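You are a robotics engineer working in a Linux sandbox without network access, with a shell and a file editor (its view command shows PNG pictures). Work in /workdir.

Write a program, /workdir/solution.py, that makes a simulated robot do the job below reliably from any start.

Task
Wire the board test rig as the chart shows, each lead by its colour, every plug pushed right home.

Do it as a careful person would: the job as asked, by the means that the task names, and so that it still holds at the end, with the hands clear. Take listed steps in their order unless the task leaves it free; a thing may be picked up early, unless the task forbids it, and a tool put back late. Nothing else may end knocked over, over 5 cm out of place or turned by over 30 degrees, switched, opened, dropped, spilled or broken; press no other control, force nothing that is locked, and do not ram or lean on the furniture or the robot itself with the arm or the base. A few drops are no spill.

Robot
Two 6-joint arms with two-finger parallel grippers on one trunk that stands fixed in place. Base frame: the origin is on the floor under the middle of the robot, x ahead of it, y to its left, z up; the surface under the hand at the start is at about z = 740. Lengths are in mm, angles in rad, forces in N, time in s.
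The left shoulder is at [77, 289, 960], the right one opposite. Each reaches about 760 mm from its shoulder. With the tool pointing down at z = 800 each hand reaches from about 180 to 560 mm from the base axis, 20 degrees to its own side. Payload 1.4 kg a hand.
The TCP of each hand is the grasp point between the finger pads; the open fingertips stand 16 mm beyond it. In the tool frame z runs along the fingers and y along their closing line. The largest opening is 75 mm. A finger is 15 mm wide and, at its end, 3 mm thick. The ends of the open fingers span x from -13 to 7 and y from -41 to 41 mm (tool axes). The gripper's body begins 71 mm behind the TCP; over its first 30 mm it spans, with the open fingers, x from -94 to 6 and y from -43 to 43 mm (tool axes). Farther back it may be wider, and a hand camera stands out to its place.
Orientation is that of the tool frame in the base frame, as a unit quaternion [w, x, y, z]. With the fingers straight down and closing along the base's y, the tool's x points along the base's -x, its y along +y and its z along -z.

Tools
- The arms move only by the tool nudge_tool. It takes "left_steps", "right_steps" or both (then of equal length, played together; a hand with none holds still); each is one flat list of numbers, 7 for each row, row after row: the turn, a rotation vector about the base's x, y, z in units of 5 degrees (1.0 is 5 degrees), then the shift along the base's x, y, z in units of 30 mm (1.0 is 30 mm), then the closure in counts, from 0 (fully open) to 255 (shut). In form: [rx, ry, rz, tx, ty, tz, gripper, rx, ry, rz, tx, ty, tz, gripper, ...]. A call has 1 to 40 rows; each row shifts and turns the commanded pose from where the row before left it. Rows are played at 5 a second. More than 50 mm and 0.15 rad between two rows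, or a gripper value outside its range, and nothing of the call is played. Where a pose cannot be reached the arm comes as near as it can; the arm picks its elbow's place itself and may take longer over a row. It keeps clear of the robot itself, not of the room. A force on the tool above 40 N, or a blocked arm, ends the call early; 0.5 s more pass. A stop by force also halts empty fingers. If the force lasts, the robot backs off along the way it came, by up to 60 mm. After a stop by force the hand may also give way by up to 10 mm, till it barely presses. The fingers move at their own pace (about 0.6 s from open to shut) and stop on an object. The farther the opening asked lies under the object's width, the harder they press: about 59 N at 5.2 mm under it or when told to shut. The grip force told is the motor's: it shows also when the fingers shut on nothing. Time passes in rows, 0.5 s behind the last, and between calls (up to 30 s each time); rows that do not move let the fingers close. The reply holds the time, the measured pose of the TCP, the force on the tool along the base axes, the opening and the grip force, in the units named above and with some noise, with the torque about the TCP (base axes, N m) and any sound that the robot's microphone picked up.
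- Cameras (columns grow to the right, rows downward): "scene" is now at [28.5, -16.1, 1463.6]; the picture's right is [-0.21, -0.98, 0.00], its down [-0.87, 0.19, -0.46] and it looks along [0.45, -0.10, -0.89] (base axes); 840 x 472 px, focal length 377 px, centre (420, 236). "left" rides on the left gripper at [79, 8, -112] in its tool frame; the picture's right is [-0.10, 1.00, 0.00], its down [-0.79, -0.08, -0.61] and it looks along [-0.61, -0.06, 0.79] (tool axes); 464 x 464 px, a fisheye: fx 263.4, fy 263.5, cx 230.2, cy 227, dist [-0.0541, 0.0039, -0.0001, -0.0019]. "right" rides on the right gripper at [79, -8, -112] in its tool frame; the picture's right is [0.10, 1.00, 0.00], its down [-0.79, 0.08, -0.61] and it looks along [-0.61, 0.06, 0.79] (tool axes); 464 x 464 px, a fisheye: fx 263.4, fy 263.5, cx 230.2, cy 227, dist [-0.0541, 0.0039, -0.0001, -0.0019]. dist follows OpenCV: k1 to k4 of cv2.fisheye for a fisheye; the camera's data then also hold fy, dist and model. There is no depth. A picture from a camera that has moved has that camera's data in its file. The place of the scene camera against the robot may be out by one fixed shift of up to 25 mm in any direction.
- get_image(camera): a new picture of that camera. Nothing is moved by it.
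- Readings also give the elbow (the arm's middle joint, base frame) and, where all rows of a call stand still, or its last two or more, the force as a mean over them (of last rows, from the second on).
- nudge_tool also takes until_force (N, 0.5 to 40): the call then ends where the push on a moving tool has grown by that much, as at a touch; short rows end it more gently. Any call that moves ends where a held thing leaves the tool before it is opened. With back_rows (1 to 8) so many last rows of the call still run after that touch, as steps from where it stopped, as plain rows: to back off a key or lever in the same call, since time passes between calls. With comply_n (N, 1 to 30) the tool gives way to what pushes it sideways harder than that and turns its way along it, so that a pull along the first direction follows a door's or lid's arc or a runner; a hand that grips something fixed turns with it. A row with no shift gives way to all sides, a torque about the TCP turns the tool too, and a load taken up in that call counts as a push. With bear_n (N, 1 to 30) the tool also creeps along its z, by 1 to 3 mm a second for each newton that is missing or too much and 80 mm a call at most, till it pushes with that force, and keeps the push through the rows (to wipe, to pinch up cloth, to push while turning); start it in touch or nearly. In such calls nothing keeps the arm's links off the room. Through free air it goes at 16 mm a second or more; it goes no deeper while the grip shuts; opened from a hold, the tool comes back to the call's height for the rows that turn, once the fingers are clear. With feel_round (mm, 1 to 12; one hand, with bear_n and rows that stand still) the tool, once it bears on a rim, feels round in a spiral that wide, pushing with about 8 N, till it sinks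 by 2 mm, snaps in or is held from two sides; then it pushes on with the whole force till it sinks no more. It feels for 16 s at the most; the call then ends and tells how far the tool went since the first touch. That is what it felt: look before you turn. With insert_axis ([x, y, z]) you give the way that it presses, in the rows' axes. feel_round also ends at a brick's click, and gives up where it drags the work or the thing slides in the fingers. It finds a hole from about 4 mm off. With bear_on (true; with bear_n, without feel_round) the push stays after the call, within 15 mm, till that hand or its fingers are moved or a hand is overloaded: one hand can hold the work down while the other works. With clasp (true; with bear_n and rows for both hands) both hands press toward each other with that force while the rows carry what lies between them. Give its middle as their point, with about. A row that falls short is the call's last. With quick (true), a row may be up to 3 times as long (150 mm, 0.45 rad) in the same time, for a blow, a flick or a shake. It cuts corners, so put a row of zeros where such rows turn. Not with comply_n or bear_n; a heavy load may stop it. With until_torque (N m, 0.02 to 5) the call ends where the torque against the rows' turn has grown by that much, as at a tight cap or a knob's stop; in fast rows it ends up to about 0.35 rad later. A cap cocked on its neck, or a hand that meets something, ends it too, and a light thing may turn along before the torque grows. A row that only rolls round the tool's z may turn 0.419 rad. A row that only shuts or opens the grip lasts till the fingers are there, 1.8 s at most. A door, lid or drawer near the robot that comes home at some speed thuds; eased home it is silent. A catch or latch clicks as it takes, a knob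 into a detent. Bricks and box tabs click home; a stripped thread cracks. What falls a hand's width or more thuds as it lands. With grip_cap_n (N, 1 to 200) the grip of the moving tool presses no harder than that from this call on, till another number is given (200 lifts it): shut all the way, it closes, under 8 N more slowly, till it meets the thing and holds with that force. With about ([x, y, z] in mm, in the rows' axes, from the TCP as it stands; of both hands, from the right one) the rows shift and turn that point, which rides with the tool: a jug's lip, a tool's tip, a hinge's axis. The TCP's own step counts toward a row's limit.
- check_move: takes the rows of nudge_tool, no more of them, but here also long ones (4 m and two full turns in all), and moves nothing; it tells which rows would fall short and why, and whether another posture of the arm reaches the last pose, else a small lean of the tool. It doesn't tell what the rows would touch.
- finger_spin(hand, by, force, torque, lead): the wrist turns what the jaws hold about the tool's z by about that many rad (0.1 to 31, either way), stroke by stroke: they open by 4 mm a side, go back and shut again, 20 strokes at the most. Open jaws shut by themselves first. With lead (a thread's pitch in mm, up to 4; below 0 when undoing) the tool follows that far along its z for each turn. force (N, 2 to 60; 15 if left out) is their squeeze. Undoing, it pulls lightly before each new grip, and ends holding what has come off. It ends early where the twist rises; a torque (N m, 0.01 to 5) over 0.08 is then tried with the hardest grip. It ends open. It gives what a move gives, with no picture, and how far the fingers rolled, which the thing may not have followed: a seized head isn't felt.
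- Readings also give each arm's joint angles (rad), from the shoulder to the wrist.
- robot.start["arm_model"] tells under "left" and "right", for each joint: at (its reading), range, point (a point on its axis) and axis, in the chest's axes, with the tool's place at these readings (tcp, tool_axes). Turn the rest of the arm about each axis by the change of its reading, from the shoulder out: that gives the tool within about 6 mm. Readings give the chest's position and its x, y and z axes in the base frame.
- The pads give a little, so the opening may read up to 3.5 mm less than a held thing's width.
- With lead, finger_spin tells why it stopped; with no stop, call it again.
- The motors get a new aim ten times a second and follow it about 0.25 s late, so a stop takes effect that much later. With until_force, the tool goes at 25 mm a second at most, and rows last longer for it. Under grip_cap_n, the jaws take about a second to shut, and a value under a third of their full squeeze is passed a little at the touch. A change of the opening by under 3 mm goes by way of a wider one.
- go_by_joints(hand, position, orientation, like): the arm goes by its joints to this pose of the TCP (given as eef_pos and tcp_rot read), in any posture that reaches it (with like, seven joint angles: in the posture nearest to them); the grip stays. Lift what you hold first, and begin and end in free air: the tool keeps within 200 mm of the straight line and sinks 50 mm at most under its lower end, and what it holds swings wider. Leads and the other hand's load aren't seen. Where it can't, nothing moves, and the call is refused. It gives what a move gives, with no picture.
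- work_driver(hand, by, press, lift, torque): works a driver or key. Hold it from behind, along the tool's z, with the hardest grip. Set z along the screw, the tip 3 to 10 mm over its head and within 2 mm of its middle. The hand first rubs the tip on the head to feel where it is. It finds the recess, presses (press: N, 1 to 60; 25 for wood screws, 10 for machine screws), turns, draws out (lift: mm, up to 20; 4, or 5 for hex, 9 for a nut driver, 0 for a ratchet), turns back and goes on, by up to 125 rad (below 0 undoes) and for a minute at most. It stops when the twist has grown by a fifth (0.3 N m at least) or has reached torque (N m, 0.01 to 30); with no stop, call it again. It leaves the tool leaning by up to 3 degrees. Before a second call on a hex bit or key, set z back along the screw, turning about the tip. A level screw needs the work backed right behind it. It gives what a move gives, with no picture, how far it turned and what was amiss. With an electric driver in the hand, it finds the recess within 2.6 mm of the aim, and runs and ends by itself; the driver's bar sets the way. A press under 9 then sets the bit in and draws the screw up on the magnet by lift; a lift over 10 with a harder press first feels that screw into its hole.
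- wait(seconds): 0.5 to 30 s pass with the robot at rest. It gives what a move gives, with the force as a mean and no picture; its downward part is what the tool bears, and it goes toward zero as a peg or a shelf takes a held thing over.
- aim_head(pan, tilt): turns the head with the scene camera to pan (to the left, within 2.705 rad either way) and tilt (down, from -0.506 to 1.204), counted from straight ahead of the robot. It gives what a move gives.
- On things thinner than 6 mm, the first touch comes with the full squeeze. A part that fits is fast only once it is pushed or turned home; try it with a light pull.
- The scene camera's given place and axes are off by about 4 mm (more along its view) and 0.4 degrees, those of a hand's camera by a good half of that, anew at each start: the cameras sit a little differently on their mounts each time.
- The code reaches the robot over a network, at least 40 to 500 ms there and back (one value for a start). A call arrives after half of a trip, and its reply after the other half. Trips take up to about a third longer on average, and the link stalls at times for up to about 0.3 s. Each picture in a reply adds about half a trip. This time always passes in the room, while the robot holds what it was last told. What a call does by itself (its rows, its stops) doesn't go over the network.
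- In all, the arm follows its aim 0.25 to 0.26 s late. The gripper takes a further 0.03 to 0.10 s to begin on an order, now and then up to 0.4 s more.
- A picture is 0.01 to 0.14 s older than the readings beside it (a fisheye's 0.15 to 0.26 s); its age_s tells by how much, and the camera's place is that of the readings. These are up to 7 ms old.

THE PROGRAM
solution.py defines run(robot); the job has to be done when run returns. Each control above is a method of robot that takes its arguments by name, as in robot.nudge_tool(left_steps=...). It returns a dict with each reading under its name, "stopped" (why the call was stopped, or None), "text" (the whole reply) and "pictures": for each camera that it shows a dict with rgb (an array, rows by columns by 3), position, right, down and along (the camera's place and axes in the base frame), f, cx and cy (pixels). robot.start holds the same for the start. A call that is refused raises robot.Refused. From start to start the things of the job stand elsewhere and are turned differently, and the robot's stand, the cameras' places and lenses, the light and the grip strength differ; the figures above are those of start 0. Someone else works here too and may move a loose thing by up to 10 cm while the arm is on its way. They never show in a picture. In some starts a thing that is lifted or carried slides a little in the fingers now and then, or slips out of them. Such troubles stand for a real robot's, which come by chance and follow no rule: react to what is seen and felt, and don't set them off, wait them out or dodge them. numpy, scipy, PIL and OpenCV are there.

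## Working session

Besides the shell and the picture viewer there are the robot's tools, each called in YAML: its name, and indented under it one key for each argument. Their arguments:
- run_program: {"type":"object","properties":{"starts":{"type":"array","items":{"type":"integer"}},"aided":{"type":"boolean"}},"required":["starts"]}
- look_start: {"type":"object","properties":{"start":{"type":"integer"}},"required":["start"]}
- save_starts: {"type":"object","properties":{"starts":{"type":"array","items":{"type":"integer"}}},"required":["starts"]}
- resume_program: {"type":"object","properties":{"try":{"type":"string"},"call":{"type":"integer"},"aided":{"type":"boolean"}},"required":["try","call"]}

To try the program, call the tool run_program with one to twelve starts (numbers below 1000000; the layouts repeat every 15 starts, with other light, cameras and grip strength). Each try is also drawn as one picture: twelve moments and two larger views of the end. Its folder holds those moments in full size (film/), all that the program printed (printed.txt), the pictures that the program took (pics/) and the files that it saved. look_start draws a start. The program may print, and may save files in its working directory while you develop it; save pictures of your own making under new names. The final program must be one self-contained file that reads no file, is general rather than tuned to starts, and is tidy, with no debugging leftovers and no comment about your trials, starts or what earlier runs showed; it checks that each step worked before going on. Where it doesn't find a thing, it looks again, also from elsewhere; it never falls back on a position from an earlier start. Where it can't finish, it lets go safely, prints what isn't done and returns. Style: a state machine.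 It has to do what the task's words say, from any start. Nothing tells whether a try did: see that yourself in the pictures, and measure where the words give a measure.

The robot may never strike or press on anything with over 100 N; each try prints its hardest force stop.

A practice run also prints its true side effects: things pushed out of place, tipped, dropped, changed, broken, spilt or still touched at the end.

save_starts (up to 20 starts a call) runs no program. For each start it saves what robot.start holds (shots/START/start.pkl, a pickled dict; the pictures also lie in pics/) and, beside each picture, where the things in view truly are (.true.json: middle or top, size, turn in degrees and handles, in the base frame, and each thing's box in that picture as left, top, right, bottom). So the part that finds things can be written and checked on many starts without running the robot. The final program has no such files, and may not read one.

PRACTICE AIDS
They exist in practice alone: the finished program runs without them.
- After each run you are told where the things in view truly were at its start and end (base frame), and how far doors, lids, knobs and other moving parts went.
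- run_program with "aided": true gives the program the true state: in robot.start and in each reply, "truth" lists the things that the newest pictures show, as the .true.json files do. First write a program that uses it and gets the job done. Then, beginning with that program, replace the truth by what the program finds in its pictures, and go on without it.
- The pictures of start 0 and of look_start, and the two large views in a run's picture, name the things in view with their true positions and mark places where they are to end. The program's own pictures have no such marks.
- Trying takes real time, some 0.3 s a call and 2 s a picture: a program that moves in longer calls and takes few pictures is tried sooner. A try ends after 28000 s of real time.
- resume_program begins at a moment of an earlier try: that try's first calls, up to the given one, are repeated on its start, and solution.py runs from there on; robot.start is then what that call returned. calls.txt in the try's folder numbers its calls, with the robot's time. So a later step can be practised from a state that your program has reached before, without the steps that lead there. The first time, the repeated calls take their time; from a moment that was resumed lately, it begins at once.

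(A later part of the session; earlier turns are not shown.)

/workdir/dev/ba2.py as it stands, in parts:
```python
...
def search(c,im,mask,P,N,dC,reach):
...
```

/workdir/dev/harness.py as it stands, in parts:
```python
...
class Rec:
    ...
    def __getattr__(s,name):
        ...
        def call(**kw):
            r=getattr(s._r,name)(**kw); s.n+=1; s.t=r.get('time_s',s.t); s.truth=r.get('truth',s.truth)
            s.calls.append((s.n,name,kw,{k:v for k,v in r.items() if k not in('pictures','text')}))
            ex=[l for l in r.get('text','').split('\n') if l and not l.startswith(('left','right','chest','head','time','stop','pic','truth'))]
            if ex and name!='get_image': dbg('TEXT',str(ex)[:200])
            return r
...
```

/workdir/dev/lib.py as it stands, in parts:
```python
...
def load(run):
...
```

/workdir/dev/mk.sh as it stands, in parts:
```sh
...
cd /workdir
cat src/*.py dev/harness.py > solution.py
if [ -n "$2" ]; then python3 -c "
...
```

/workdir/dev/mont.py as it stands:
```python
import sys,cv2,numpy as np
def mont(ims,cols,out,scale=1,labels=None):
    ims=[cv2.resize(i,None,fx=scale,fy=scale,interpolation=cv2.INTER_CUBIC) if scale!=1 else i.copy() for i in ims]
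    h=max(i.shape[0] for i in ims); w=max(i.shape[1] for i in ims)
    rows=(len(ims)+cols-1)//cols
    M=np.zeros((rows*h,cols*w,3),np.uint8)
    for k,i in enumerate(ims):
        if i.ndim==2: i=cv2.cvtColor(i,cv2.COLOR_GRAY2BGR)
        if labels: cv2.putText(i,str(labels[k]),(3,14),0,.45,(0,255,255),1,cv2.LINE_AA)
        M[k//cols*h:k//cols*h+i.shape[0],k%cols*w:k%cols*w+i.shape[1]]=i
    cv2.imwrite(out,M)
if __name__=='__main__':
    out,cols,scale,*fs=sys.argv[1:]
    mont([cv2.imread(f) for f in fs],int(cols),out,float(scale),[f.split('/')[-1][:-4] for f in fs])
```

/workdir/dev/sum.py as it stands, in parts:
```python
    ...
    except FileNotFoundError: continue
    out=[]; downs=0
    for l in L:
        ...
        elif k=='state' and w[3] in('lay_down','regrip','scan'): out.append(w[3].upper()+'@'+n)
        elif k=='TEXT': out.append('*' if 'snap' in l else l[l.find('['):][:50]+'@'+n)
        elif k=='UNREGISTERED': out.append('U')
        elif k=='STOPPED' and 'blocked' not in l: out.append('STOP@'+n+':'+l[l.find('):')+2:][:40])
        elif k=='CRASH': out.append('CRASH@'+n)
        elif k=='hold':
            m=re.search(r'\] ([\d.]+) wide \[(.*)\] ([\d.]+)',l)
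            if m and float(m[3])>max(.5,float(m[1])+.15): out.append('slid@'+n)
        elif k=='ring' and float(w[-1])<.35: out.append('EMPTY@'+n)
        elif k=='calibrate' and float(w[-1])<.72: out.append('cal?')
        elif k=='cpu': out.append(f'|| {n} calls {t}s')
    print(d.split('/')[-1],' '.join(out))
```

run_program:
  starts: [0,1,2,3,4,7]
  aided: true

```text
start 0: the program ran to its end; ended at 389 s after 285 calls; force stops 0; side effects: none; picture: runs/015_start0/film.png
truly, at the start (base frame, mm): red lead middle [344.0, 137.0, 743.0]; red plug middle [414.0, 200.0, 746.0], turned -66.0 degrees; red plug middle [437.0, 149.0, 746.0], turned -66.0 degrees; black lead middle [245.0, 6.0, 742.0]; black plug middle [338.0, 2.0, 746.0], turned -109.0 degrees; black plug middle [319.0, -51.0, 746.0], turned -110.0 degrees; blue lead middle [365.0, -48.0, 743.0]; blue plug middle [448.0, -12.0, 744.0], turned -77.0 degrees; blue plug middle [460.0, -67.0, 744.0], turned -77.0 degrees; yellow lead middle [384.0, -278.0, 743.0]; yellow plug middle [476.0, -255.0, 745.0], turned -93.0 degrees; yellow plug middle [473.0, -311.0, 745.0], turned -93.0 degrees; orange back cover middle [416.0, -500.0, 768.0], turned -90.0 degrees
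truly, at the end (base frame, mm): red lead middle [413.0, 213.0, 758.0]; red plug middle [501.0, 250.0, 770.0], turned -91.0 degrees; red plug middle [501.0, 175.0, 770.0], turned -90.0 degrees; black lead middle [424.0, 34.0, 762.0]; black plug middle [501.0, 125.0, 770.0], turned -90.0 degrees; black plug middle [500.0, -61.0, 770.0], turned -94.0 degrees; blue lead middle [416.0, -44.0, 758.0]; blue plug middle [500.0, 7.0, 770.0], turned -89.0 degrees; blue plug middle [499.0, -108.0, 770.0], turned -90.0 degrees; yellow lead middle [414.0, -242.0, 756.0]; yellow plug middle [503.0, -200.0, 770.0], turned -90.0 degrees; yellow plug middle [503.0, -285.0, 770.0], turned -90.0 degrees; orange back cover middle [416.0, -500.0, 768.0], turned -90.0 degrees; rugged phone middle [435.0, -500.0, 759.0], turned -90.0 degrees; burnt port board middle [365.0, -640.0, 756.0], turned -90.0 degrees; board rest middle [365.0, -640.0, 746.0], turned -90.0 degrees
All leads are plugged in and home.

start 1: the program ran to its end; ended at 449 s after 270 calls; force stops 0; side effects: none; picture: runs/015_start1/film.png
truly, at the start (base frame, mm): red lead middle [295.0, 143.0, 743.0]; red plug middle [389.0, 145.0, 746.0], turned -106.0 degrees; red plug middle [373.0, 91.0, 746.0], turned -106.0 degrees; black lead middle [324.0, -20.0, 743.0]; black plug middle [404.0, 28.0, 746.0], turned -76.0 degrees; black plug middle [418.0, -26.0, 746.0], turned -76.0 degrees; blue lead middle [325.0, -112.0, 742.0]; blue plug middle [417.0, -94.0, 744.0], turned -97.0 degrees; blue plug middle [409.0, -149.0, 744.0], turned -97.0 degrees; yellow lead middle [355.0, -274.0, 743.0]; yellow plug middle [447.0, -248.0, 745.0], turned -91.0 degrees; yellow plug middle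 [446.0, -304.0, 745.0], turned -91.0 degrees
truly, at the end (base frame, mm): red lead middle [413.0, 163.0, 757.0]; red plug middle [501.0, 200.0, 770.0], turned -90.0 degrees; red plug middle [501.0, 125.0, 770.0], turned -90.0 degrees; black lead middle [424.0, -19.0, 761.0]; black plug middle [501.0, 74.0, 770.0], turned -89.0 degrees; black plug middle [500.0, -112.0, 769.0], turned -90.0 degrees; blue lead middle [415.0, -100.0, 756.0]; blue plug middle [500.0, -43.0, 770.0], turned -90.0 degrees; blue plug middle [499.0, -158.0, 770.0], turned -91.0 degrees; yellow lead middle [414.0, -293.0, 758.0]; yellow plug middle [503.0, -250.0, 770.0], turned -90.0 degrees; yellow plug middle [503.0, -335.0, 770.0], turned -90.0 degrees; orange back cover middle [416.0, -550.0, 768.0], turned -90.0 degrees; rugged phone middle [435.0, -550.0, 759.0], turned -90.0 degrees; burnt port board middle [365.0, -690.0, 756.0], turned -90.0 degrees; board rest middle [365.0, -690.0, 746.0], turned -90.0 degrees
All leads are plugged in and home.

start 2: the program ran to its end; ended at 588 s after 418 calls; force stops 3, the hardest at 40 N; side effects: none; picture: runs/015_start2/film.png
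truly, at the start (base frame, mm): red lead middle [314.0, 102.0, 743.0]; red plug middle [405.0, 121.0, 746.0], turned -96.0 degrees; red plug middle [400.0, 66.0, 746.0], turned -96.0 degrees; black lead middle [314.0, -30.0, 743.0]; black plug middle [392.0, 21.0, 746.0], turned -73.0 degrees; black plug middle [408.0, -32.0, 746.0], turned -73.0 degrees; blue lead middle [379.0, -148.0, 742.0]; blue plug middle [468.0, -120.0, 744.0], turned -90.0 degrees; blue plug middle [466.0, -176.0, 744.0], turned -90.0 degrees; yellow lead middle [317.0, -294.0, 743.0]; yellow plug middle [394.0, -237.0, 745.0], turned -71.0 degrees; yellow plug middle [412.0, -290.0, 745.0], turned -71.0 degrees
truly, at the end (base frame, mm): red lead middle [413.0, 162.0, 758.0]; red plug middle [501.0, 200.0, 770.0], turned -90.0 degrees; red plug middle [501.0, 125.0, 770.0], turned -90.0 degrees; black lead middle [416.0, 12.0, 750.0]; black plug middle [501.0, 74.0, 770.0], turned -89.0 degrees; black plug middle [493.0, -77.0, 746.0], turned -116.0 degrees; blue lead middle [456.0, -116.0, 804.0]; blue plug middle [500.0, -43.0, 771.0], turned -90.0 degrees; blue plug middle [499.0, -158.0, 770.0], turned -90.0 degrees; yellow lead middle [414.0, -292.0, 757.0]; yellow plug middle [503.0, -250.0, 770.0], turned -90.0 degrees; yellow plug middle [503.0, -335.0, 770.0], turned -90.0 degrees; orange back cover middle [416.0, -550.0, 768.0], turned -90.0 degrees; rugged phone middle [435.0, -550.0, 759.0], turned -90.0 degrees; burnt port board middle [365.0, -690.0, 756.0], turned -90.0 degrees; board rest middle [365.0, -690.0, 746.0], turned -90.0 degrees
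Not done: black lead in tester POWER

start 3: the program ran to its end; ended at 527 s after 308 calls; force stops 0; side effects: none; picture: runs/015_start3/film.png
truly, at the start (base frame, mm): red lead middle [289.0, 172.0, 743.0]; red plug middle [382.0, 205.0, 746.0], turned -82.0 degrees; red plug middle [373.0, 148.0, 746.0], turned -88.0 degrees; black lead middle [317.0, 117.0, 744.0]; black plug middle [403.0, 84.0, 746.0], turned -127.0 degrees; black plug middle [374.0, 43.0, 746.0], turned -127.0 degrees; blue lead middle [285.0, -135.0, 742.0]; blue plug middle [359.0, -90.0, 744.0], turned -81.0 degrees; blue plug middle [382.0, -139.0, 744.0], turned -81.0 degrees; yellow lead middle [271.0, -183.0, 745.0]; yellow plug middle [363.0, -199.0, 746.0], turned -115.0 degrees; yellow plug middle [346.0, -241.0, 745.0], turned -113.0 degrees; orange back cover middle [366.0, -500.0, 768.0], turned -90.0 degrees; rugged phone middle [385.0, -500.0, 759.0], turned -90.0 degrees
truly, at the end (base frame, mm): red lead middle [380.0, 176.0, 758.0]; red plug middle [451.0, 249.0, 770.0], turned -89.0 degrees; red plug middle [451.0, 175.0, 770.0], turned -90.0 degrees; black lead middle [380.0, 45.0, 761.0]; black plug middle [451.0, 125.0, 770.0], turned -91.0 degrees; black plug middle [450.0, -62.0, 769.0], turned -91.0 degrees; blue lead middle [365.0, -50.0, 755.0]; blue plug middle [450.0, 7.0, 769.0], turned -90.0 degrees; blue plug middle [449.0, -108.0, 770.0], turned -90.0 degrees; yellow lead middle [364.0, -242.0, 757.0]; yellow plug middle [453.0, -200.0, 770.0], turned -90.0 degrees; yellow plug middle [453.0, -285.0, 770.0], turned -90.0 degrees; orange back cover middle [366.0, -500.0, 768.0], turned -90.0 degrees; rugged phone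 middle [385.0, -500.0, 759.0], turned -90.0 degrees; burnt port board middle [315.0, -640.0, 756.0], turned -90.0 degrees; board rest middle [315.0, -640.0, 746.0], turned -90.0 degrees
All leads are plugged in and home.

start 4: the program ran to its end; ended at 571 s after 403 calls; force stops 3, the hardest at 40 N; side effects: none; picture: runs/015_start4/film.png
truly, at the start (base frame, mm): red lead middle [238.0, 123.0, 743.0]; red plug middle [332.0, 126.0, 746.0], turned -106.0 degrees; red plug middle [317.0, 72.0, 746.0], turned -106.0 degrees; black lead middle [313.0, 18.0, 743.0]; black plug middle [401.0, 48.0, 746.0], turned -88.0 degrees; black plug middle [403.0, -8.0, 746.0], turned -88.0 degrees; blue lead middle [250.0, -99.0, 742.0]; blue plug middle [342.0, -81.0, 744.0], turned -97.0 degrees; blue plug middle [334.0, -136.0, 744.0], turned -97.0 degrees; yellow lead middle [305.0, -170.0, 743.0]; yellow plug middle [400.0, -166.0, 745.0], turned -105.0 degrees; yellow plug middle [386.0, -220.0, 745.0], turned -105.0 degrees; orange back cover middle [366.0, -550.0, 768.0], turned -90.0 degrees; rugged phone middle [385.0, -550.0, 759.0], turned -90.0 degrees
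truly, at the end (base frame, mm): red lead middle [363.0, 162.0, 758.0]; red plug middle [451.0, 200.0, 770.0], turned -90.0 degrees; red plug middle [451.0, 125.0, 770.0], turned -90.0 degrees; black lead middle [359.0, 69.0, 754.0]; black plug middle [450.0, 75.0, 768.0], turned -89.0 degrees; black plug middle [438.0, 75.0, 779.0], turned -68.0 degrees; blue lead middle [365.0, -100.0, 758.0]; blue plug middle [450.0, -43.0, 770.0], turned -90.0 degrees; blue plug middle [449.0, -158.0, 770.0], turned -90.0 degrees; yellow lead middle [360.0, -268.0, 753.0]; yellow plug middle [453.0, -250.0, 770.0], turned -90.0 degrees; yellow plug middle [427.0, -226.0, 746.0], turned -41.0 degrees; orange back cover middle [366.0, -550.0, 768.0], turned -90.0 degrees; rugged phone middle [385.0, -550.0, 759.0], turned -90.0 degrees; burnt port board middle [315.0, -690.0, 756.0], turned -90.0 degrees; board rest middle [315.0, -690.0, 746.0], turned -90.0 degrees
Not done: yellow lead in speaker IN, black lead in meter OUT, black lead in tester POWER

start 7: the program ran to its end; ended at 1212 s after 832 calls; force stops 48, the hardest at 45 N; side effects: none; picture: runs/015_start7/film.png
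truly, at the start (base frame, mm): red lead middle [275.0, 345.0, 743.0]; red plug middle [297.0, 436.0, 746.0], turned -31.0 degrees; red plug middle [345.0, 407.0, 746.0], turned -31.0 degrees; black lead middle [290.0, 204.0, 743.0]; black plug middle [328.0, 290.0, 746.0], turned -41.0 degrees; black plug middle [370.0, 253.0, 746.0], turned -41.0 degrees; blue lead middle [429.0, 136.0, 742.0]; blue plug middle [450.0, 227.0, 744.0], turned -30.0 degrees; blue plug middle [498.0, 198.0, 744.0], turned -30.0 degrees; yellow lead middle [599.0, 30.0, 743.0]; yellow plug middle [623.0, 122.0, 745.0], turned -32.0 degrees; yellow plug middle [670.0, 93.0, 745.0], turned -32.0 degrees
truly, at the end (base frame, mm): black lead middle [386.0, 286.0, 760.0]; black plug middle [372.0, 406.0, 770.0], turned -42.0 degrees; black plug middle [504.0, 274.0, 770.0], turned -44.0 degrees; blue lead middle [474.0, 233.0, 784.0]; blue plug middle [456.0, 321.0, 770.0], turned -37.0 degrees; blue plug middle [536.0, 241.0, 769.0], turned -44.0 degrees; yellow lead middle [568.0, 87.0, 768.0]; yellow plug middle [663.0, 118.0, 770.0], turned 136.0 degrees; yellow plug middle [603.0, 179.0, 770.0], turned 136.0 degrees
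Not done: red lead in supply 4 V, red lead in meter IN
```

```bash
cd /workdir; python3 dev/sum.py 015
```

```text
015_start0 | 8 L:4V * | 39 L:IN * | 70 R:AUDIO * | 99 R:IN * | 128 L:PHONE * | 159 R:DATA m * | 200 L:OUT * | 231 L:POWER d slid@250 slid@252 * || 285 calls 389s
015_start1 ['the left forearm leant on something, up to 35 N'@1 | 8 L:4V * ['the left forearm leant on something, up to 10 N'@34 ['the left forearm leant on something, up to 10 N'@36 | 37 L:IN * ['the left forearm leant on something, up to 11 N'@67 ['the left forearm leant on something, up to 12 N'@69 ['the left forearm leant on something, up to 12 N'@71 | 72 R:AUDIO ['the left forearm leant on something, up to 11 N'@73 ['the left forearm leant on something, up to 12 N'@75 ['the left forearm leant on something, up to 11 N'@77 ['the left forearm leant on something, up to 10 N'@79 ['the left forearm leant on something, up to 10 N'@81 ['the left forearm leant on something, up to 12 N'@83 ['the left forearm leant on something, up to 11 N'@85 ['the left forearm leant on something, up to 12 N'@87 ['the left forearm leant on something, up to 11 N'@89 * ['the left forearm leant on something, up to 11 N'@93 ['the left forearm leant on something, up to 10 N'@94 ['the left forearm leant on something, up to 10 N'@95 ['the left forearm leant on something, up to 11 N'@97 ['the left forearm leant on something, up to 12 N'@98 ['the left forearm leant on something, up to 11 N'@100 | 101 R:IN ['the left forearm leant on something, up to 11 N'@102 ['the left forearm leant on something, up to 12 N'@104 ['the left forearm leant on something, up to 12 N'@106 ['the left forearm leant on something, up to 10 N'@108 slid@109 ['the left forearm leant on something, up to 10 N'@110 ['the left forearm leant on something, up to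 11 N'@112 ['the left forearm leant on something, up to 11 N'@114 ['the left forearm leant on something, up to 12 N'@116 ['the left forearm leant on something, up to 12 N'@118 ['the left forearm leant on something, up to 11 N'@120 * | 132 R:PHONE * | 161 R:DATA * | 190 L:OUT * EMPTY@214 | 219 R:POWER slid@231 * EMPTY@257 || 270 calls 448s
015_start2 ['the left forearm leant on something, up to 17 N'@1 ['the left forearm leant on something, up to 18 N'@2 ['the left forearm leant on something, up to 15 N'@5 | 8 L:4V * ['the left forearm leant on something, up to 28 N'@34 | 37 L:IN * ['the left forearm leant on something, up to 30 N'@63 | 68 R:AUDIO * | 97 R:IN * | 126 R:PHONE * SCAN@153 | 157 R:DATA * SCAN@184 | 188 L:OUT * ['the left forearm leant on something, up to 35 N'@214 ['the left forearm leant on something, up to 17 N'@216 | 217 R:POWER ['the left forearm leant on something, up to 16 N'@218 ['the left forearm leant on something, up to 16 N'@220 ['the left forearm leant on something, up to 16 N'@222 ['the left forearm leant on something, up to 16 N'@224 ['the left forearm leant on something, up to 16 N'@226 ['the left forearm leant on something, up to 16 N'@228 slid@229 ['the left forearm leant on something, up to 16 N'@230 ['the left forearm leant on something, up to 16 N'@232 ['the left forearm leant on something, up to 17 N'@234 ['the left forearm leant on something, up to 16 N'@236 ['the left forearm leant on something, up to 17 N'@238 ['the left forearm leant on something, up to 16 N'@240 ['the left forearm leant on something, up to 17 N'@242 STOP@242: the force on the tool passed its limit  m slid@245 STOP@258: the force on the tool passed its limit  EMPTY@263 SCAN@266 | 272 R:POWER[22,144,-24] INDIRECT U SCAN@278 | 284 R:POWER[22,144,-24] INDIRECT U U STOP@289: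 the force on the tool passed its limit  U U SCAN@298 SCAN@306 SCAN@312 SCAN@320 SCAN@328 SCAN@336 REGRIP@353 REGRIP@372 REGRIP@391 || 418 calls 588s
015_start3 | 8 L:4V * | 39 L:IN d * | 77 R:AUDIO * | 106 R:IN * | 135 R:PHONE * | 164 R:DATA * | 193 L:OUT * SCAN@222 | 226 R:POWER slid@238 EMPTY@254 SCAN@257 | 261 R:POWER slid@273 * || 308 calls 527s
015_start4 ['the left forearm leant on something, up to 15 N'@1 STOP@1: the force on the tool passed its limit  | 8 L:4V * ['the left forearm leant on something, up to 18 N'@34 ['the left forearm leant on something, up to 17 N'@36 | 37 L:IN STOP@42: the force on the tool passed its limit  * ['the left forearm leant on something, up to 16 N'@69 ['the left forearm leant on something, up to 17 N'@71 ['the left forearm leant on something, up to 15 N'@73 | 74 R:AUDIO ['the left forearm leant on something, up to 15 N'@75 ['the left forearm leant on something, up to 15 N'@77 ['the left forearm leant on something, up to 15 N'@79 ['the left forearm leant on something, up to 14 N'@81 slid@82 ['the left forearm leant on something, up to 14 N'@83 ['the left forearm leant on something, up to 15 N'@85 ['the left forearm leant on something, up to 15 N'@87 ['the left forearm leant on something, up to 15 N'@89 * | 115 R:PHONE * | 146 R:DATA * | 175 L:OUT slid@185 * EMPTY@205 | 212 L:OUT slid@220 slid@222 EMPTY@246 ['the left forearm leant on something, up to 6 N']@248 SCAN@249 SCAN@261 ['the left forearm leant on something, up to 4 N']@266 SCAN@273 SCAN@285 SCAN@297 SCAN@309 ['the left forearm leant on something, up to 14 N'@314 ['the left forearm leant on something, up to 12 N'@320 SCAN@321 ['the left forearm leant on something, up to 18 N'@326 ['the left forearm leant on something, up to 18 N'@327 ['the left forearm leant on something, up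 to 18 N'@329 ['the left forearm leant on something, up to 16 N'@330 ['the left forearm leant on something, up to 21 N'@332 SCAN@333 ['the left forearm leant on something, up to 22 N'@334 ['the left forearm leant on something, up to 15 N'@338 STOP@338: the force on the tool passed its limit  ['the left forearm leant on something, up to 33 N'@344 SCAN@345 ['the left forearm leant on something, up to 46 N'@350 SCAN@355 ['the left forearm leant on something, up to 13 N'@360 ['the left forearm leant on something, up to 18 N'@366 SCAN@367 ['the left forearm leant on something, up to 19 N'@368 ['the left forearm leant on something, up to 17 N'@372 ['the left forearm leant on something, up to 27 N'@378 SCAN@379 ['the left forearm leant on something, up to 16 N'@384 ['the left forearm leant on something, up to 16 N'@385 ['the left forearm leant on something, up to 15 N'@387 ['the left forearm leant on something, up to 13 N'@388 ['the left forearm leant on something, up to 40 N'@395 || 403 calls 571s
015_start7 | 8 L:4V m m ['heard: thud']@71 EMPTY@73 SCAN@75 STOP@85: the force on the tool passed its limit  SCAN@87 | 91 L:4V ['the left forearm leant on something, up to 45 N'@92 ['the left forearm leant on something, up to 33 N'@94 ['the left forearm leant on something, up to 33 N'@96 ['the left forearm leant on something, up to 5 N',@98 ['the left forearm leant on something, up to 42 N'@100 ['the left forearm leant on something, up to 39 N'@102 ['the left forearm leant on something, up to 6 N',@103 ['the left forearm leant on something, up to 37 N'@105 U d ['the left forearm leant on something, up to 9 N',@107 ['the left forearm leant on something, up to 38 N'@109 STOP@109: the force on the tool passed its limit  ['the left forearm leant on something, up to 41 N'@111 d ['the left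 forearm leant on something, up to 8 N',@113 ['the left forearm leant on something, up to 37 N'@115 STOP@115: the force on the tool passed its limit  ['the left forearm leant on something, up to 41 N'@117 ['the left forearm leant on something, up to 8 N',@118 U ['the left forearm leant on something, up to 44 N'@120 d ['the left forearm leant on something, up to 5 N',@122 ['hardest press of base, trunk or arm so far: 44 N@123 ['the left forearm leant on something, up to 8 N',@124 ['the left forearm leant on something, up to 8 N',@125 SCAN@126 ['hardest press of base, trunk or arm so far: 44 N@127 ['hardest press of base, trunk or arm so far: 44 N@129 | 130 L:4V ['the left forearm leant on something, up to 45 N'@131 ['the left forearm leant on something, up to 40 N'@133 ['the left forearm leant on something, up to 40 N'@135 ['the left forearm leant on something, up to 6 N',@136 ['the left forearm leant on something, up to 39 N'@138 U ['the left forearm leant on something, up to 6 N',@140 ['the left forearm leant on something, up to 41 N'@142 STOP@142: the force on the tool passed its limit  ['the left forearm leant on something, up to 39 N'@144 d ['the left forearm leant on something, up to 6 N',@146 ['the left forearm leant on something, up to 35 N'@148 ['the left forearm leant on something, up to 41 N'@150 STOP@150: the force on the tool passed its limit  ['the left forearm leant on something, up to 6 N',@151 U ['the left forearm leant on something, up to 40 N'@153 U d ['the left forearm leant on something, up to 11 N'@155 ['the left forearm leant on something, up to 41 N'@157 STOP@157: the force on the tool passed its limit  ['the left forearm leant on something, up to 40 N'@159 d ['the left forearm leant on something, up to 8 N',@161 ['the left forearm leant on something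, up to 5 N',@162 ['the left forearm leant on something, up to 9 N',@163 ['the left forearm leant on something, up to 8 N',@164 SCAN@165 ['hardest press of base, trunk or arm so far: 44 N@166 ['hardest press of base, trunk or arm so far: 44 N@168 | 169 L:4V ['the left forearm leant on something, up to 17 N'@170 ['the left forearm leant on something, up to 40 N'@172 U ['the left forearm leant on something, up to 42 N'@174 ['the left forearm leant on something, up to 5 N',@175 U ['the left forearm leant on something, up to 42 N'@177 U ['the left forearm leant on something, up to 10 N'@179 ['the left forearm leant on something, up to 40 N'@181 STOP@181: the force on the tool passed its limit  ['the left forearm leant on something, up to 42 N'@183 d ['the left forearm leant on something, up to 10 N'@185 ['the left forearm leant on something, up to 39 N'@187 STOP@187: the force on the tool passed its limit  ['the left forearm leant on something, up to 35 N'@189 ['the left forearm leant on something, up to 6 N',@190 U ['the left forearm leant on something, up to 43 N'@192 STOP@192: the force on the tool passed its limit  U d ['the left forearm leant on something, up to 8 N',@194 ['the left forearm leant on something, up to 42 N'@196 ['the left forearm leant on something, up to 38 N'@198 d ['the left forearm leant on something, up to 7 N',@200 ['the left forearm leant on something, up to 4 N',@201 ['the left forearm leant on something, up to 16 N'@202 ['the left forearm leant on something, up to 11 N'@203 SCAN@204 ['hardest press of base, trunk or arm so far: 44 N@205 ['hardest press of base, trunk or arm so far: 44 N@207 | 208 L:4V ['the left forearm leant on something, up to 36 N'@209 ['the left forearm leant on something, up to 13 N'@211 ['the left forearm leant on something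, up to 12 N'@213 STOP@213: the force on the tool passed its limit  ['hardest press of base, trunk or arm so far: 44 N@214 ['the left forearm leant on something, up to 4 N',@216 ['the left forearm leant on something, up to 8 N',@218 ['the left forearm leant on something, up to 12 N'@220 ['the left forearm leant on something, up to 9 N',@222 STOP@222: the force on the tool passed its limit  d ['the left forearm leant on something, up to 6 N',@224 ['the left forearm leant on something, up to 12 N'@226 ['the left forearm leant on something, up to 9 N',@228 STOP@228: the force on the tool passed its limit  ['hardest press of base, trunk or arm so far: 44 N@229 ['the left forearm leant on something, up to 7 N',@231 d ['the left forearm leant on something, up to 10 N'@233 ['the left forearm leant on something, up to 8 N',@235 ['the left forearm leant on something, up to 9 N',@237 STOP@237: the force on the tool passed its limit  d ['the left forearm leant on something, up to 5 N',@239 ['hardest press of base, trunk or arm so far: 44 N@240 ['the left forearm leant on something, up to 4 N',@241 ['hardest press of base, trunk or arm so far: 44 N@242 SCAN@243 ['hardest press of base, trunk or arm so far: 44 N@244 ['hardest press of base, trunk or arm so far: 44 N@246 STOP@246: the force on the tool passed its limit  | 247 L:4V ['the left forearm leant on something, up to 30 N'@248 ['the left forearm leant on something, up to 16 N'@250 ['the left forearm leant on something, up to 11 N'@252 STOP@252: the force on the tool passed its limit  ['hardest press of base, trunk or arm so far: 44 N@253 ['the left forearm leant on something, up to 11 N'@255 ['the left forearm leant on something, up to 12 N'@257 ['the left forearm leant on something, up to 15 N'@259 U ['the left forearm leant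 on something, up to 15 N'@261 STOP@261: the force on the tool passed its limit  d ['the left forearm leant on something, up to 11 N'@263 ['the left forearm leant on something, up to 12 N'@265 ['the left forearm leant on something, up to 10 N'@267 STOP@267: the force on the tool passed its limit  ['hardest press of base, trunk or arm so far: 44 N@268 ['the left forearm leant on something, up to 13 N'@270 d ['the left forearm leant on something, up to 12 N'@272 ['the left forearm leant on something, up to 13 N'@274 ['the left forearm leant on something, up to 13 N'@276 STOP@276: the force on the tool passed its limit  d ['the left forearm leant on something, up to 12 N'@278 ['hardest press of base, trunk or arm so far: 44 N@279 ['the left forearm leant on something, up to 7 N',@280 ['the left forearm leant on something, up to 8 N',@281 SCAN@282 ['hardest press of base, trunk or arm so far: 44 N@283 ['hardest press of base, trunk or arm so far: 44 N@285 | 286 L:4V ['the left forearm leant on something, up to 31 N'@287 ['the left forearm leant on something, up to 23 N'@289 ['the left forearm leant on something, up to 11 N'@291 STOP@291: the force on the tool passed its limit  ['hardest press of base, trunk or arm so far: 44 N@292 ['the left forearm leant on something, up to 14 N'@294 ['the left forearm leant on something, up to 14 N'@296 ['the left forearm leant on something, up to 20 N'@298 ['the left forearm leant on something, up to 12 N'@300 STOP@300: the force on the tool passed its limit  d ['the left forearm leant on something, up to 9 N',@302 ['the left forearm leant on something, up to 15 N'@304 ['the left forearm leant on something, up to 14 N'@306 STOP@306: the force on the tool passed its limit  ['the left forearm leant on something, up to 5 N',@307 ['the left forearm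 leant on something, up to 13 N'@309 d ['the left forearm leant on something, up to 13 N'@311 ['the left forearm leant on something, up to 19 N'@313 ['the left forearm leant on something, up to 18 N'@315 STOP@315: the force on the tool passed its limit  d ['the left forearm leant on something, up to 9 N',@317 ['the left forearm leant on something, up to 6 N',@318 ['the left forearm leant on something, up to 17 N'@319 ['the left forearm leant on something, up to 16 N'@320 ['the left forearm leant on something, up to 5 N',@321 SCAN@322 ['hardest press of base, trunk or arm so far: 44 N@323 ['hardest press of base, trunk or arm so far: 44 N@325 | 326 L:4V ['the left< truncated 1701 characters > forearm leant on something, up to 6 N',@371 U ['the left forearm leant on something, up to 45 N'@373 U ['the left forearm leant on something, up to 13 N'@375 ['the left forearm leant on something, up to 42 N'@377 STOP@377: the force on the tool passed its limit  ['the left forearm leant on something, up to 40 N'@379 d ['the left forearm leant on something, up to 9 N',@381 ['the left forearm leant on something, up to 42 N'@383 ['the left forearm leant on something, up to 37 N'@385 ['hardest press of base, trunk or arm so far: 45 N@386 U ['the left forearm leant on something, up to 24 N'@388 d ['the left forearm leant on something, up to 15 N'@390 ['the left forearm leant on something, up to 20 N'@392 ['the left forearm leant on something, up to 17 N'@394 STOP@394: the force on the tool passed its limit  d ['the left forearm leant on something, up to 10 N'@396 ['hardest press of base, trunk or arm so far: 45 N@397 ['the left forearm leant on something, up to 14 N'@398 ['the left forearm leant on something, up to 7 N',@399 SCAN@400 ['hardest press of base, trunk or arm so far: 45 N@401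 ['hardest press of base, trunk or arm so far: 45 N@403 | 404 L:4V ['the left forearm leant on something, up to 28 N'@405 STOP@405: the force on the tool passed its limit  ['the left forearm leant on something, up to 23 N'@407 ['the left forearm leant on something, up to 11 N'@409 STOP@409: the force on the tool passed its limit  ['the left forearm leant on something, up to 4 N',@410 ['the left forearm leant on something, up to 10 N'@412 ['the left forearm leant on something, up to 11 N'@414 ['the left forearm leant on something, up to 18 N'@416 ['the left forearm leant on something, up to 16 N'@418 STOP@418: the force on the tool passed its limit  d ['the left forearm leant on something, up to 12 N'@420 ['the left forearm leant on something, up to 18 N'@422 ['the left forearm leant on something, up to 14 N'@424 STOP@424: the force on the tool passed its limit  ['hardest press of base, trunk or arm so far: 45 N@425 ['the left forearm leant on something, up to 14 N'@427 d ['the left forearm leant on something, up to 14 N'@429 ['the left forearm leant on something, up to 17 N'@431 ['the left forearm leant on something, up to 16 N'@433 STOP@433: the force on the tool passed its limit  d ['the left forearm leant on something, up to 9 N',@435 ['hardest press of base, trunk or arm so far: 45 N@436 ['the left forearm leant on something, up to 8 N',@437 ['the left forearm leant on something, up to 5 N',@438 SCAN@439 ['hardest press of base, trunk or arm so far: 45 N@440 ['hardest press of base, trunk or arm so far: 45 N@442 | 443 L:4V ['the left forearm leant on something, up to 46 N'@444 ['the left forearm leant on something, up to 39 N'@446 ['the left forearm leant on something, up to 40 N'@448 ['the left forearm leant on something, up to 6 N',@449 ['the left forearm leant on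 something, up to 40 N'@451 U ['the left forearm leant on something, up to 11 N'@453 ['the left forearm leant on something, up to 38 N'@455 STOP@455: the force on the tool passed its limit  ['the left forearm leant on something, up to 42 N'@457 STOP@457: the force on the tool passed its limit  d ['the left forearm leant on something, up to 6 N',@459 ['the left forearm leant on something, up to 43 N'@461 STOP@461: the force on the tool passed its limit  ['the left forearm leant on something, up to 41 N'@463 ['hardest press of base, trunk or arm so far: 46 N@464 U ['the left forearm leant on something, up to 40 N'@466 U d ['the left forearm leant on something, up to 6 N',@468 ['the left forearm leant on something, up to 44 N'@470 STOP@470: the force on the tool passed its limit  ['the left forearm leant on something, up to 37 N'@472 d ['hardest press of base, trunk or arm so far: 46 N@474 ['hardest press of base, trunk or arm so far: 46 N@475 ['the left forearm leant on something, up to 14 N'@476 ['the left forearm leant on something, up to 8 N',@477 SCAN@478 ['hardest press of base, trunk or arm so far: 46 N@479 ['hardest press of base, trunk or arm so far: 46 N@481 | 482 L:IN ['the left forearm leant on something, up to 41 N'@483 ['the left forearm leant on something, up to 38 N'@485 ['the left forearm leant on something, up to 37 N'@487 ['the left forearm leant on something, up to 6 N',@489 ['the left forearm leant on something, up to 42 N'@491 STOP@491: the force on the tool passed its limit  ['the left forearm leant on something, up to 45 N'@493 ['the left forearm leant on something, up to 7 N',@494 U ['the left forearm leant on something, up to 42 N'@496 U d ['the left forearm leant on something, up to 6 N',@498 ['the left forearm leant on something, up to 37 N'@500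 STOP@500: the force on the tool passed its limit  ['the left forearm leant on something, up to 43 N'@502 d ['the left forearm leant on something, up to 11 N'@504 ['the left forearm leant on something, up to 37 N'@506 STOP@506: the force on the tool passed its limit  ['the left forearm leant on something, up to 30 N'@508 ['the left forearm leant on something, up to 12 N'@509 ['the left forearm leant on something, up to 14 N'@511 STOP@511: the force on the tool passed its limit  d ['the left forearm leant on something, up to 11 N'@513 ['the left forearm leant on something, up to 5 N',@514 ['the left forearm leant on something, up to 7 N',@515 ['the left forearm leant on something, up to 7 N',@516 SCAN@517 ['hardest press of base, trunk or arm so far: 46 N@518 ['hardest press of base, trunk or arm so far: 46 N@520 | 521 L:4V ['the left forearm leant on something, up to 18 N'@522 ['the left forearm leant on something, up to 10 N'@524 STOP@524: the force on the tool passed its limit  ['the left forearm leant on something, up to 17 N'@526 ['the left forearm leant on something, up to 11 N'@527 ['the left forearm leant on something, up to 13 N'@529 STOP@529: the force on the tool passed its limit  ['the left forearm leant on something, up to 7 N',@531 ['the left forearm leant on something, up to 19 N'@533 ['the left forearm leant on something, up to 17 N'@535 STOP@535: the force on the tool passed its limit  d ['the left forearm leant on something, up to 6 N',@537 ['the left forearm leant on something, up to 17 N'@539 ['the left forearm leant on something, up to 14 N'@541 STOP@541: the force on the tool passed its limit  ['the left forearm leant on something, up to 4 N',@542 ['the left forearm leant on something, up to 17 N'@544 d ['the left forearm leant on something, up to 17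 N'@546 ['the left forearm leant on something, up to 19 N'@548 ['the left forearm leant on something, up to 19 N'@550 STOP@550: the force on the tool passed its limit  d ['the left forearm leant on something, up to 9 N',@552 ['the left forearm leant on something, up to 6 N',@553 ['the left forearm leant on something, up to 17 N'@554 ['the left forearm leant on something, up to 10 N'@555 SCAN@559 ['hardest press of base, trunk or arm so far: 46 N@560 | 562 L:AUDIO[36,0,-12] ['hardest press of base, trunk or arm so far: 46 N@563 ['hardest press of base, trunk or arm so far: 46 N@565 ['hardest press of base, trunk or arm so far: 46 N@567 ['hardest press of base, trunk or arm so far: 46 N@569 ['hardest press of base, trunk or arm so far: 46 N@571 ['hardest press of base, trunk or arm so far: 46 N@573 ['hardest press of base, trunk or arm so far: 46 N@574 ['hardest press of base, trunk or arm so far: 46 N@576 d ['hardest press of base, trunk or arm so far: 46 N@578 ['hardest press of base, trunk or arm so far: 46 N@580 ['hardest press of base, trunk or arm so far: 46 N@582 ['hardest press of base, trunk or arm so far: 46 N@584 ['hardest press of base, trunk or arm so far: 46 N@586 ['hardest press of base, trunk or arm so far: 46 N@588 ['hardest press of base, trunk or arm so far: 46 N@590 ['hardest press of base, trunk or arm so far: 46 N@592 ['hardest press of base, trunk or arm so far: 46 N@594 ['hardest press of base, trunk or arm so far: 46 N@596 ['hardest press of base, trunk or arm so far: 46 N@598 U ['hardest press of base, trunk or arm so far: 46 N@600 ['hardest press of base, trunk or arm so far: 46 N@601 ['hardest press of base, trunk or arm so far: 46 N@602 U REGRIP@603 ['hardest press of base, trunk or arm so far: 46 N@604 ['hardest press of base, trunk or arm so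 far: 46 N@606 ['hardest press of base, trunk or arm so far: 46 N@608 ['hardest press of base, trunk or arm so far: 46 N@610 ['hardest press of base, trunk or arm so far: 46 N@612 ['hardest press of base, trunk or arm so far: 46 N@613 ['hardest press of base, trunk or arm so far: 46 N@614 ['hardest press of base, trunk or arm so far: 46 N@615 EMPTY@616 ['hardest press of base, trunk or arm so far: 46 N@617 ['hardest press of base, trunk or arm so far: 46 N@619 | 620 L:IN ['hardest press of base, trunk or arm so far: 46 N@621 ['hardest press of base, trunk or arm so far: 46 N@623 ['hardest press of base, trunk or arm so far: 46 N@625 ['hardest press of base, trunk or arm so far: 46 N@627 ['hardest press of base, trunk or arm so far: 46 N@629 ['hardest press of base, trunk or arm so far: 46 N@631 ['hardest press of base, trunk or arm so far: 46 N@633 ['hardest press of base, trunk or arm so far: 46 N@635 ['hardest press of base, trunk or arm so far: 46 N@637 * ['hardest press of base, trunk or arm so far: 46 N@641 ['hardest press of base, trunk or arm so far: 46 N@642 ['hardest press of base, trunk or arm so far: 46 N@643 ['hardest press of base, trunk or arm so far: 46 N@645 ['hardest press of base, trunk or arm so far: 46 N@646 ['hardest press of base, trunk or arm so far: 46 N@648 | 649 L:AUDIO ['hardest press of base, trunk or arm so far: 46 N@650 ['hardest press of base, trunk or arm so far: 46 N@652 ['hardest press of base, trunk or arm so far: 46 N@654 ['hardest press of base, trunk or arm so far: 46 N@656 ['hardest press of base, trunk or arm so far: 46 N@658 ['hardest press of base, trunk or arm so far: 46 N@660 ['hardest press of base, trunk or arm so far: 46 N@662 ['hardest press of base, trunk or arm so far: 46 N@664 ['hardest press of base, trunk or arm so far: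 46 N@666 ['hardest press of base, trunk or arm so far: 46 N@668 ['hardest press of base, trunk or arm so far: 46 N@670 * ['hardest press of base, trunk or arm so far: 46 N@674 ['hardest press of base, trunk or arm so far: 46 N@675 ['hardest press of base, trunk or arm so far: 46 N@676 ['hardest press of base, trunk or arm so far: 46 N@678 ['hardest press of base, trunk or arm so far: 46 N@679 ['hardest press of base, trunk or arm so far: 46 N@681 | 682 L:PHONE ['hardest press of base, trunk or arm so far: 46 N@683 ['hardest press of base, trunk or arm so far: 46 N@685 ['hardest press of base, trunk or arm so far: 46 N@687 ['hardest press of base, trunk or arm so far: 46 N@689 ['hardest press of base, trunk or arm so far: 46 N@691 ['hardest press of base, trunk or arm so far: 46 N@693 ['hardest press of base, trunk or arm so far: 46 N@695 ['hardest press of base, trunk or arm so far: 46 N@697 ['hardest press of base, trunk or arm so far: 46 N@699 * ['hardest press of base, trunk or arm so far: 46 N@703 ['hardest press of base, trunk or arm so far: 46 N@704 ['hardest press of base, trunk or arm so far: 46 N@705 ['hardest press of base, trunk or arm so far: 46 N@707 ['hardest press of base, trunk or arm so far: 46 N@708 ['hardest press of base, trunk or arm so far: 46 N@710 | 711 L:DATA ['hardest press of base, trunk or arm so far: 46 N@712 ['hardest press of base, trunk or arm so far: 46 N@714 ['hardest press of base, trunk or arm so far: 46 N@716 ['hardest press of base, trunk or arm so far: 46 N@718 ['hardest press of base, trunk or arm so far: 46 N@720 ['hardest press of base, trunk or arm so far: 46 N@722 ['hardest press of base, trunk or arm so far: 46 N@724 ['hardest press of base, trunk or arm so far: 46 N@726 ['hardest press of base, trunk or arm so far: 46 N@728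 ['hardest press of base, trunk or arm so far: 46 N@730 ['hardest press of base, trunk or arm so far: 46 N@732 ['hardest press of base, trunk or arm so far: 46 N@734 * ['hardest press of base, trunk or arm so far: 46 N@738 ['hardest press of base, trunk or arm so far: 46 N@739 ['hardest press of base, trunk or arm so far: 46 N@740 ['hardest press of base, trunk or arm so far: 46 N@742 ['hardest press of base, trunk or arm so far: 46 N@743 ['hardest press of base, trunk or arm so far: 46 N@745 | 746 L:OUT ['hardest press of base, trunk or arm so far: 46 N@747 ['hardest press of base, trunk or arm so far: 46 N@749 ['hardest press of base, trunk or arm so far: 46 N@751 ['hardest press of base, trunk or arm so far: 46 N@753 ['hardest press of base, trunk or arm so far: 46 N@755 slid@756 ['hardest press of base, trunk or arm so far: 46 N@757 ['hardest press of base, trunk or arm so far: 46 N@759 ['hardest press of base, trunk or arm so far: 46 N@761 * ['hardest press of base, trunk or arm so far: 46 N@765 ['hardest press of base, trunk or arm so far: 46 N@766 ['hardest press of base, trunk or arm so far: 46 N@767 ['hardest press of base, trunk or arm so far: 46 N@769 ['hardest press of base, trunk or arm so far: 46 N@770 ['hardest press of base, trunk or arm so far: 46 N@772 | 773 L:POWER ['hardest press of base, trunk or arm so far: 46 N@774 ['hardest press of base, trunk or arm so far: 46 N@776 ['hardest press of base, trunk or arm so far: 46 N@778 ['hardest press of base, trunk or arm so far: 46 N@780 ['hardest press of base, trunk or arm so far: 46 N@782 ['hardest press of base, trunk or arm so far: 46 N@784 ['hardest press of base, trunk or arm so far: 46 N@786 ['hardest press of base, trunk or arm so far: 46 N@788 ['hardest press of base, trunk or arm so far: 46 N@790 ['hardest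 press of base, trunk or arm so far: 46 N@792 * ['hardest press of base, trunk or arm so far: 46 N@796 ['hardest press of base, trunk or arm so far: 46 N@797 ['hardest press of base, trunk or arm so far: 46 N@798 ['hardest press of base, trunk or arm so far: 46 N@800 ['hardest press of base, trunk or arm so far: 46 N@802 ['hardest press of base, trunk or arm so far: 46 N@804 REGRIP@805 ['hardest press of base, trunk or arm so far: 46 N@806 ['hardest press of base, trunk or arm so far: 46 N@808 ['hardest press of base, trunk or arm so far: 46 N@810 ['hardest press of base, trunk or arm so far: 46 N@812 ['hardest press of base, trunk or arm so far: 46 N@814 ['hardest press of base, trunk or arm so far: 46 N@815 ['hardest press of base, trunk or arm so far: 46 N@817 ['hardest press of base, trunk or arm so far: 46 N@819 ['hardest press of base, trunk or arm so far: 46 N@821 ['hardest press of base, trunk or arm so far: 46 N@822 ['hardest press of base, trunk or arm so far: 46 N@823 ['hardest press of base, trunk or arm so far: 46 N@825 ['hardest press of base, trunk or arm so far: 46 N@827 ['hardest press of base, trunk or arm so far: 46 N@829 ['hardest press of base, trunk or arm so far: 46 N@831 ['hardest press of base, trunk or arm so far: 46 N@832 || 832 calls 1212s
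```

```bash
cd /workdir; python3 - <<'E'
p='dev/sum.py'; s=open(p).read()
s=s.replace("""        elif k=='TEXT': out.append('*' if 'snap' in l else l[l.find('['):][:50]+'@'+n)""","""        elif k=='TEXT':
            if 'snap' in l: out.append('*')
            elif 'thud' in l: out.append('thud@'+n)
            if 'leant' in l: lean.append((n,re.search(r'the (.*?) leant.*?(\\d+) N',l).groups()))
            elif 'snap' not in l and 'thud' not in l and 'hardest' not in l: other.add(l[l.find('['):][:60])""")
s=s.replace("out=[]; downs=0","out=[]; downs=0; lean=[]; other=set()")
s=s.replace("""out.append('STOP@'+n+':'+l[l.find('):')+2:][:40])""","""out.append(('FORCE@' if 'force' in l else 'STOP'+l[l.find('):')+2:][:20]+'@')+n)""")
s=s.replace("""    print(d.split('/')[-1],' '.join(out))""","""    s=' '.join(out); s=s if len(s)<520 else s[:400]+' ... '+s[-110:]
    print(d.split('/')[-1].replace('_start',':'),s,f'LEAN x{len(lean)} first {lean[0]}' if lean else '',*list(other)[:2])""")
s=s.replace("float(w[-1])<.35","float(w[-1])<.28")
open(p,'w').write(s)
p='dev/harness.py'; s=open(p).read()
s=s.replace("'pic','truth'))","'pic','truth','hardest'))"); open(p,'w').write(s)
E
cd dev; python3 - <<'E'
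from lib import *
for run,ns in (('015_start0',(1,2)),('015_start1',(1,2,34,36)),('015_start2',(1,2,5,214,216)),('015_start4',(1,2,34,36)),('015_start7',(1,2,14,90,92,94,98,129))):
    V,L=load(run)
    for c in L['calls']:
        if c[0] in ns and 'left_elbow' in c[3]: r=c[3]; print(run[-6:],c[0],'tcp',r['left_eef_pos'],'elbow',r['left_elbow'],'q',np.array(r['left_joint angles']),[k for k in r if 'leant' in k or 'leant' in str(r[k])])
print(L['start']['arm_model']['left']['point'],L['start']['arm_model']['left']['at'])
ims=[cv2.imread(f'/workdir/shots/{n}/pics/'+[f for f in sorted(__import__('os').listdir(f'/workdir/shots/{n}/pics')) if f.endswith('scene.png')][0]) for n in (1,2,4,7)]
mont(ims,2,'/workdir/v/a.png',1,['1','2','4','7'])
E
```

```text
start0 1 tcp [200.7, 402.3, 999.7] elbow [23.9, 280.0, 1216.9] q [-0.51 -0.23  0.    1.95  1.42  1.57 -0.5 ] []
start0 2 tcp [200.4, 402.1, 999.8] elbow [23.9, 280.0, 1216.9] q [-0.51 -0.23  0.    1.95  1.42  1.57 -0.5 ] []
start1 1 tcp [200.9, 393.5, 1000.3] elbow [20.1, 280.0, 1215.9] q [-0.45 -0.25  0.    1.96  1.42  1.59 -0.46] ['the left forearm leant on something, up to 35 N']
start1 2 tcp [200.9, 393.4, 1000.3] elbow [20.1, 280.0, 1215.9] q [-0.45 -0.25  0.    1.96  1.42  1.59 -0.46] []
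start1 34 tcp [203.4, 392.6, 997.4] elbow [24.0, 283.2, 1217.1] q [-0.45 -0.23  0.    1.96  1.42  1.57 -0.48] ['the left forearm leant on something, up to 10 N']
start1 36 tcp [347.4, 110.6, 857.2] elbow [125.9, 258.1, 1218.2] q [ 0.56  0.22  0.    2.09  0.47  1.51 -0.05] ['the left forearm leant on something, up to 10 N']
start2 1 tcp [199.2, 390.8, 1001.1] elbow [19.0, 279.9, 1216.0] q [-0.44 -0.25  0.    1.96  1.44  1.58 -0.49] ['the left forearm leant on something, up to 17 N']
start2 2 tcp [199.0, 390.7, 1001.2] elbow [19.0, 279.9, 1216.0] q [-0.44 -0.25  0.    1.96  1.44  1.58 -0.49] ['the left forearm leant on something, up to 18 N']
start2 5 tcp [336.9, 125.8, 861.3] elbow [111.8, 264.0, 1219.9] q [0.6  0.17 0.   2.13 0.52 1.78 0.56] ['the left forearm leant on something, up to 15 N']
start2 214 tcp [202.9, 389.7, 999.2] elbow [21.9, 282.0, 1216.9] q [-0.44 -0.24  0.    1.96  1.43  1.57 -0.49] ['the left forearm leant on something, up to 35 N']
start2 216 tcp [203.1, 389.7, 999.2] elbow [21.9, 282.0, 1216.9] q [-0.44 -0.24  0.    1.96  1.43  1.57 -0.49] ['the left forearm leant on something, up to 17 N']
start4 1 tcp [203.1, 390.6, 997.2] elbow [20.0, 280.9, 1216.0] q [-0.43 -0.25  0.    1.97  1.41  1.59 -0.44] ['the left forearm leant on something, up to 15 N']
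start4 2 tcp [203.1, 390.4, 997.2] elbow [20.0, 280.9, 1216.0] q [-0.43 -0.25  0.    1.97  1.41  1.59 -0.44] []
start4 34 tcp [206.7, 390.3, 996.7] elbow [24.9, 284.0, 1216.7] q [-0.44 -0.22  0.    1.96  1.42  1.57 -0.48] ['the left forearm leant on something, up to 18 N']
start4 36 tcp [289.5, 95.2, 855.3] elbow [92.1, 271.0, 1223.2] q [0.73 0.09 0.   2.25 0.43 1.62 0.13] ['the left forearm leant on something, up to 17 N']
start7 1 tcp [201.2, 400.3, 999.8] elbow [25.1, 281.1, 1217.0] q [-0.5  -0.23  0.    1.95  1.42  1.57 -0.49] []
start7 2 tcp [200.6, 399.2, 999.5] elbow [23.9, 281.0, 1216.9] q [-0.49 -0.23  0.    1.95  1.43  1.57 -0.49] []
start7 90 tcp [94.0, 527.5, 878.1] elbow [61.0, 325.9, 1224.0] q [-1.52  0.02  0.    2.21  0.99  1.18 -1.38] []
start7 92 tcp [85.7, 478.4, 881.8] elbow [59.9, 345.0, 1223.0] q [-1.58  0.09  0.    2.19  1.26  1.15 -1.71] ['the left forearm leant on something, up to 45 N']
start7 94 tcp [90.1, 477.0, 855.1] elbow [60.0, 370.9, 1218.9] q [-1.57  0.19  0.    2.22  1.18  1.14 -1.66] ['the left forearm leant on something, up to 33 N']
start7 98 tcp [94.9, 478.1, 845.0] elbow [60.9, 384.0, 1216.0] q [-1.56  0.24  0.    2.22  1.15  1.13 -1.65] ['the left forearm leant on something, up to 5 N']
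start7 129 tcp [74.5, 534.6, 850.6] elbow [60.2, 341.9, 1223.0] q [-1.57  0.09  0.    2.26  0.86  1.24 -1.36] []
[[60.0, 300.0, -40.9], [79.8, 303.1, 0.0], [79.8, 303.1, 0.0], [85.4, 304.0, 263.9], [330.5, 343.1, 309.1], [369.4, 349.3, 235.0], [330.3, 342.8, 199.8]] [-0.15813, 0.02182, 0.0, 1.60937, 1.5125, 1.56347, -0.16598]
```

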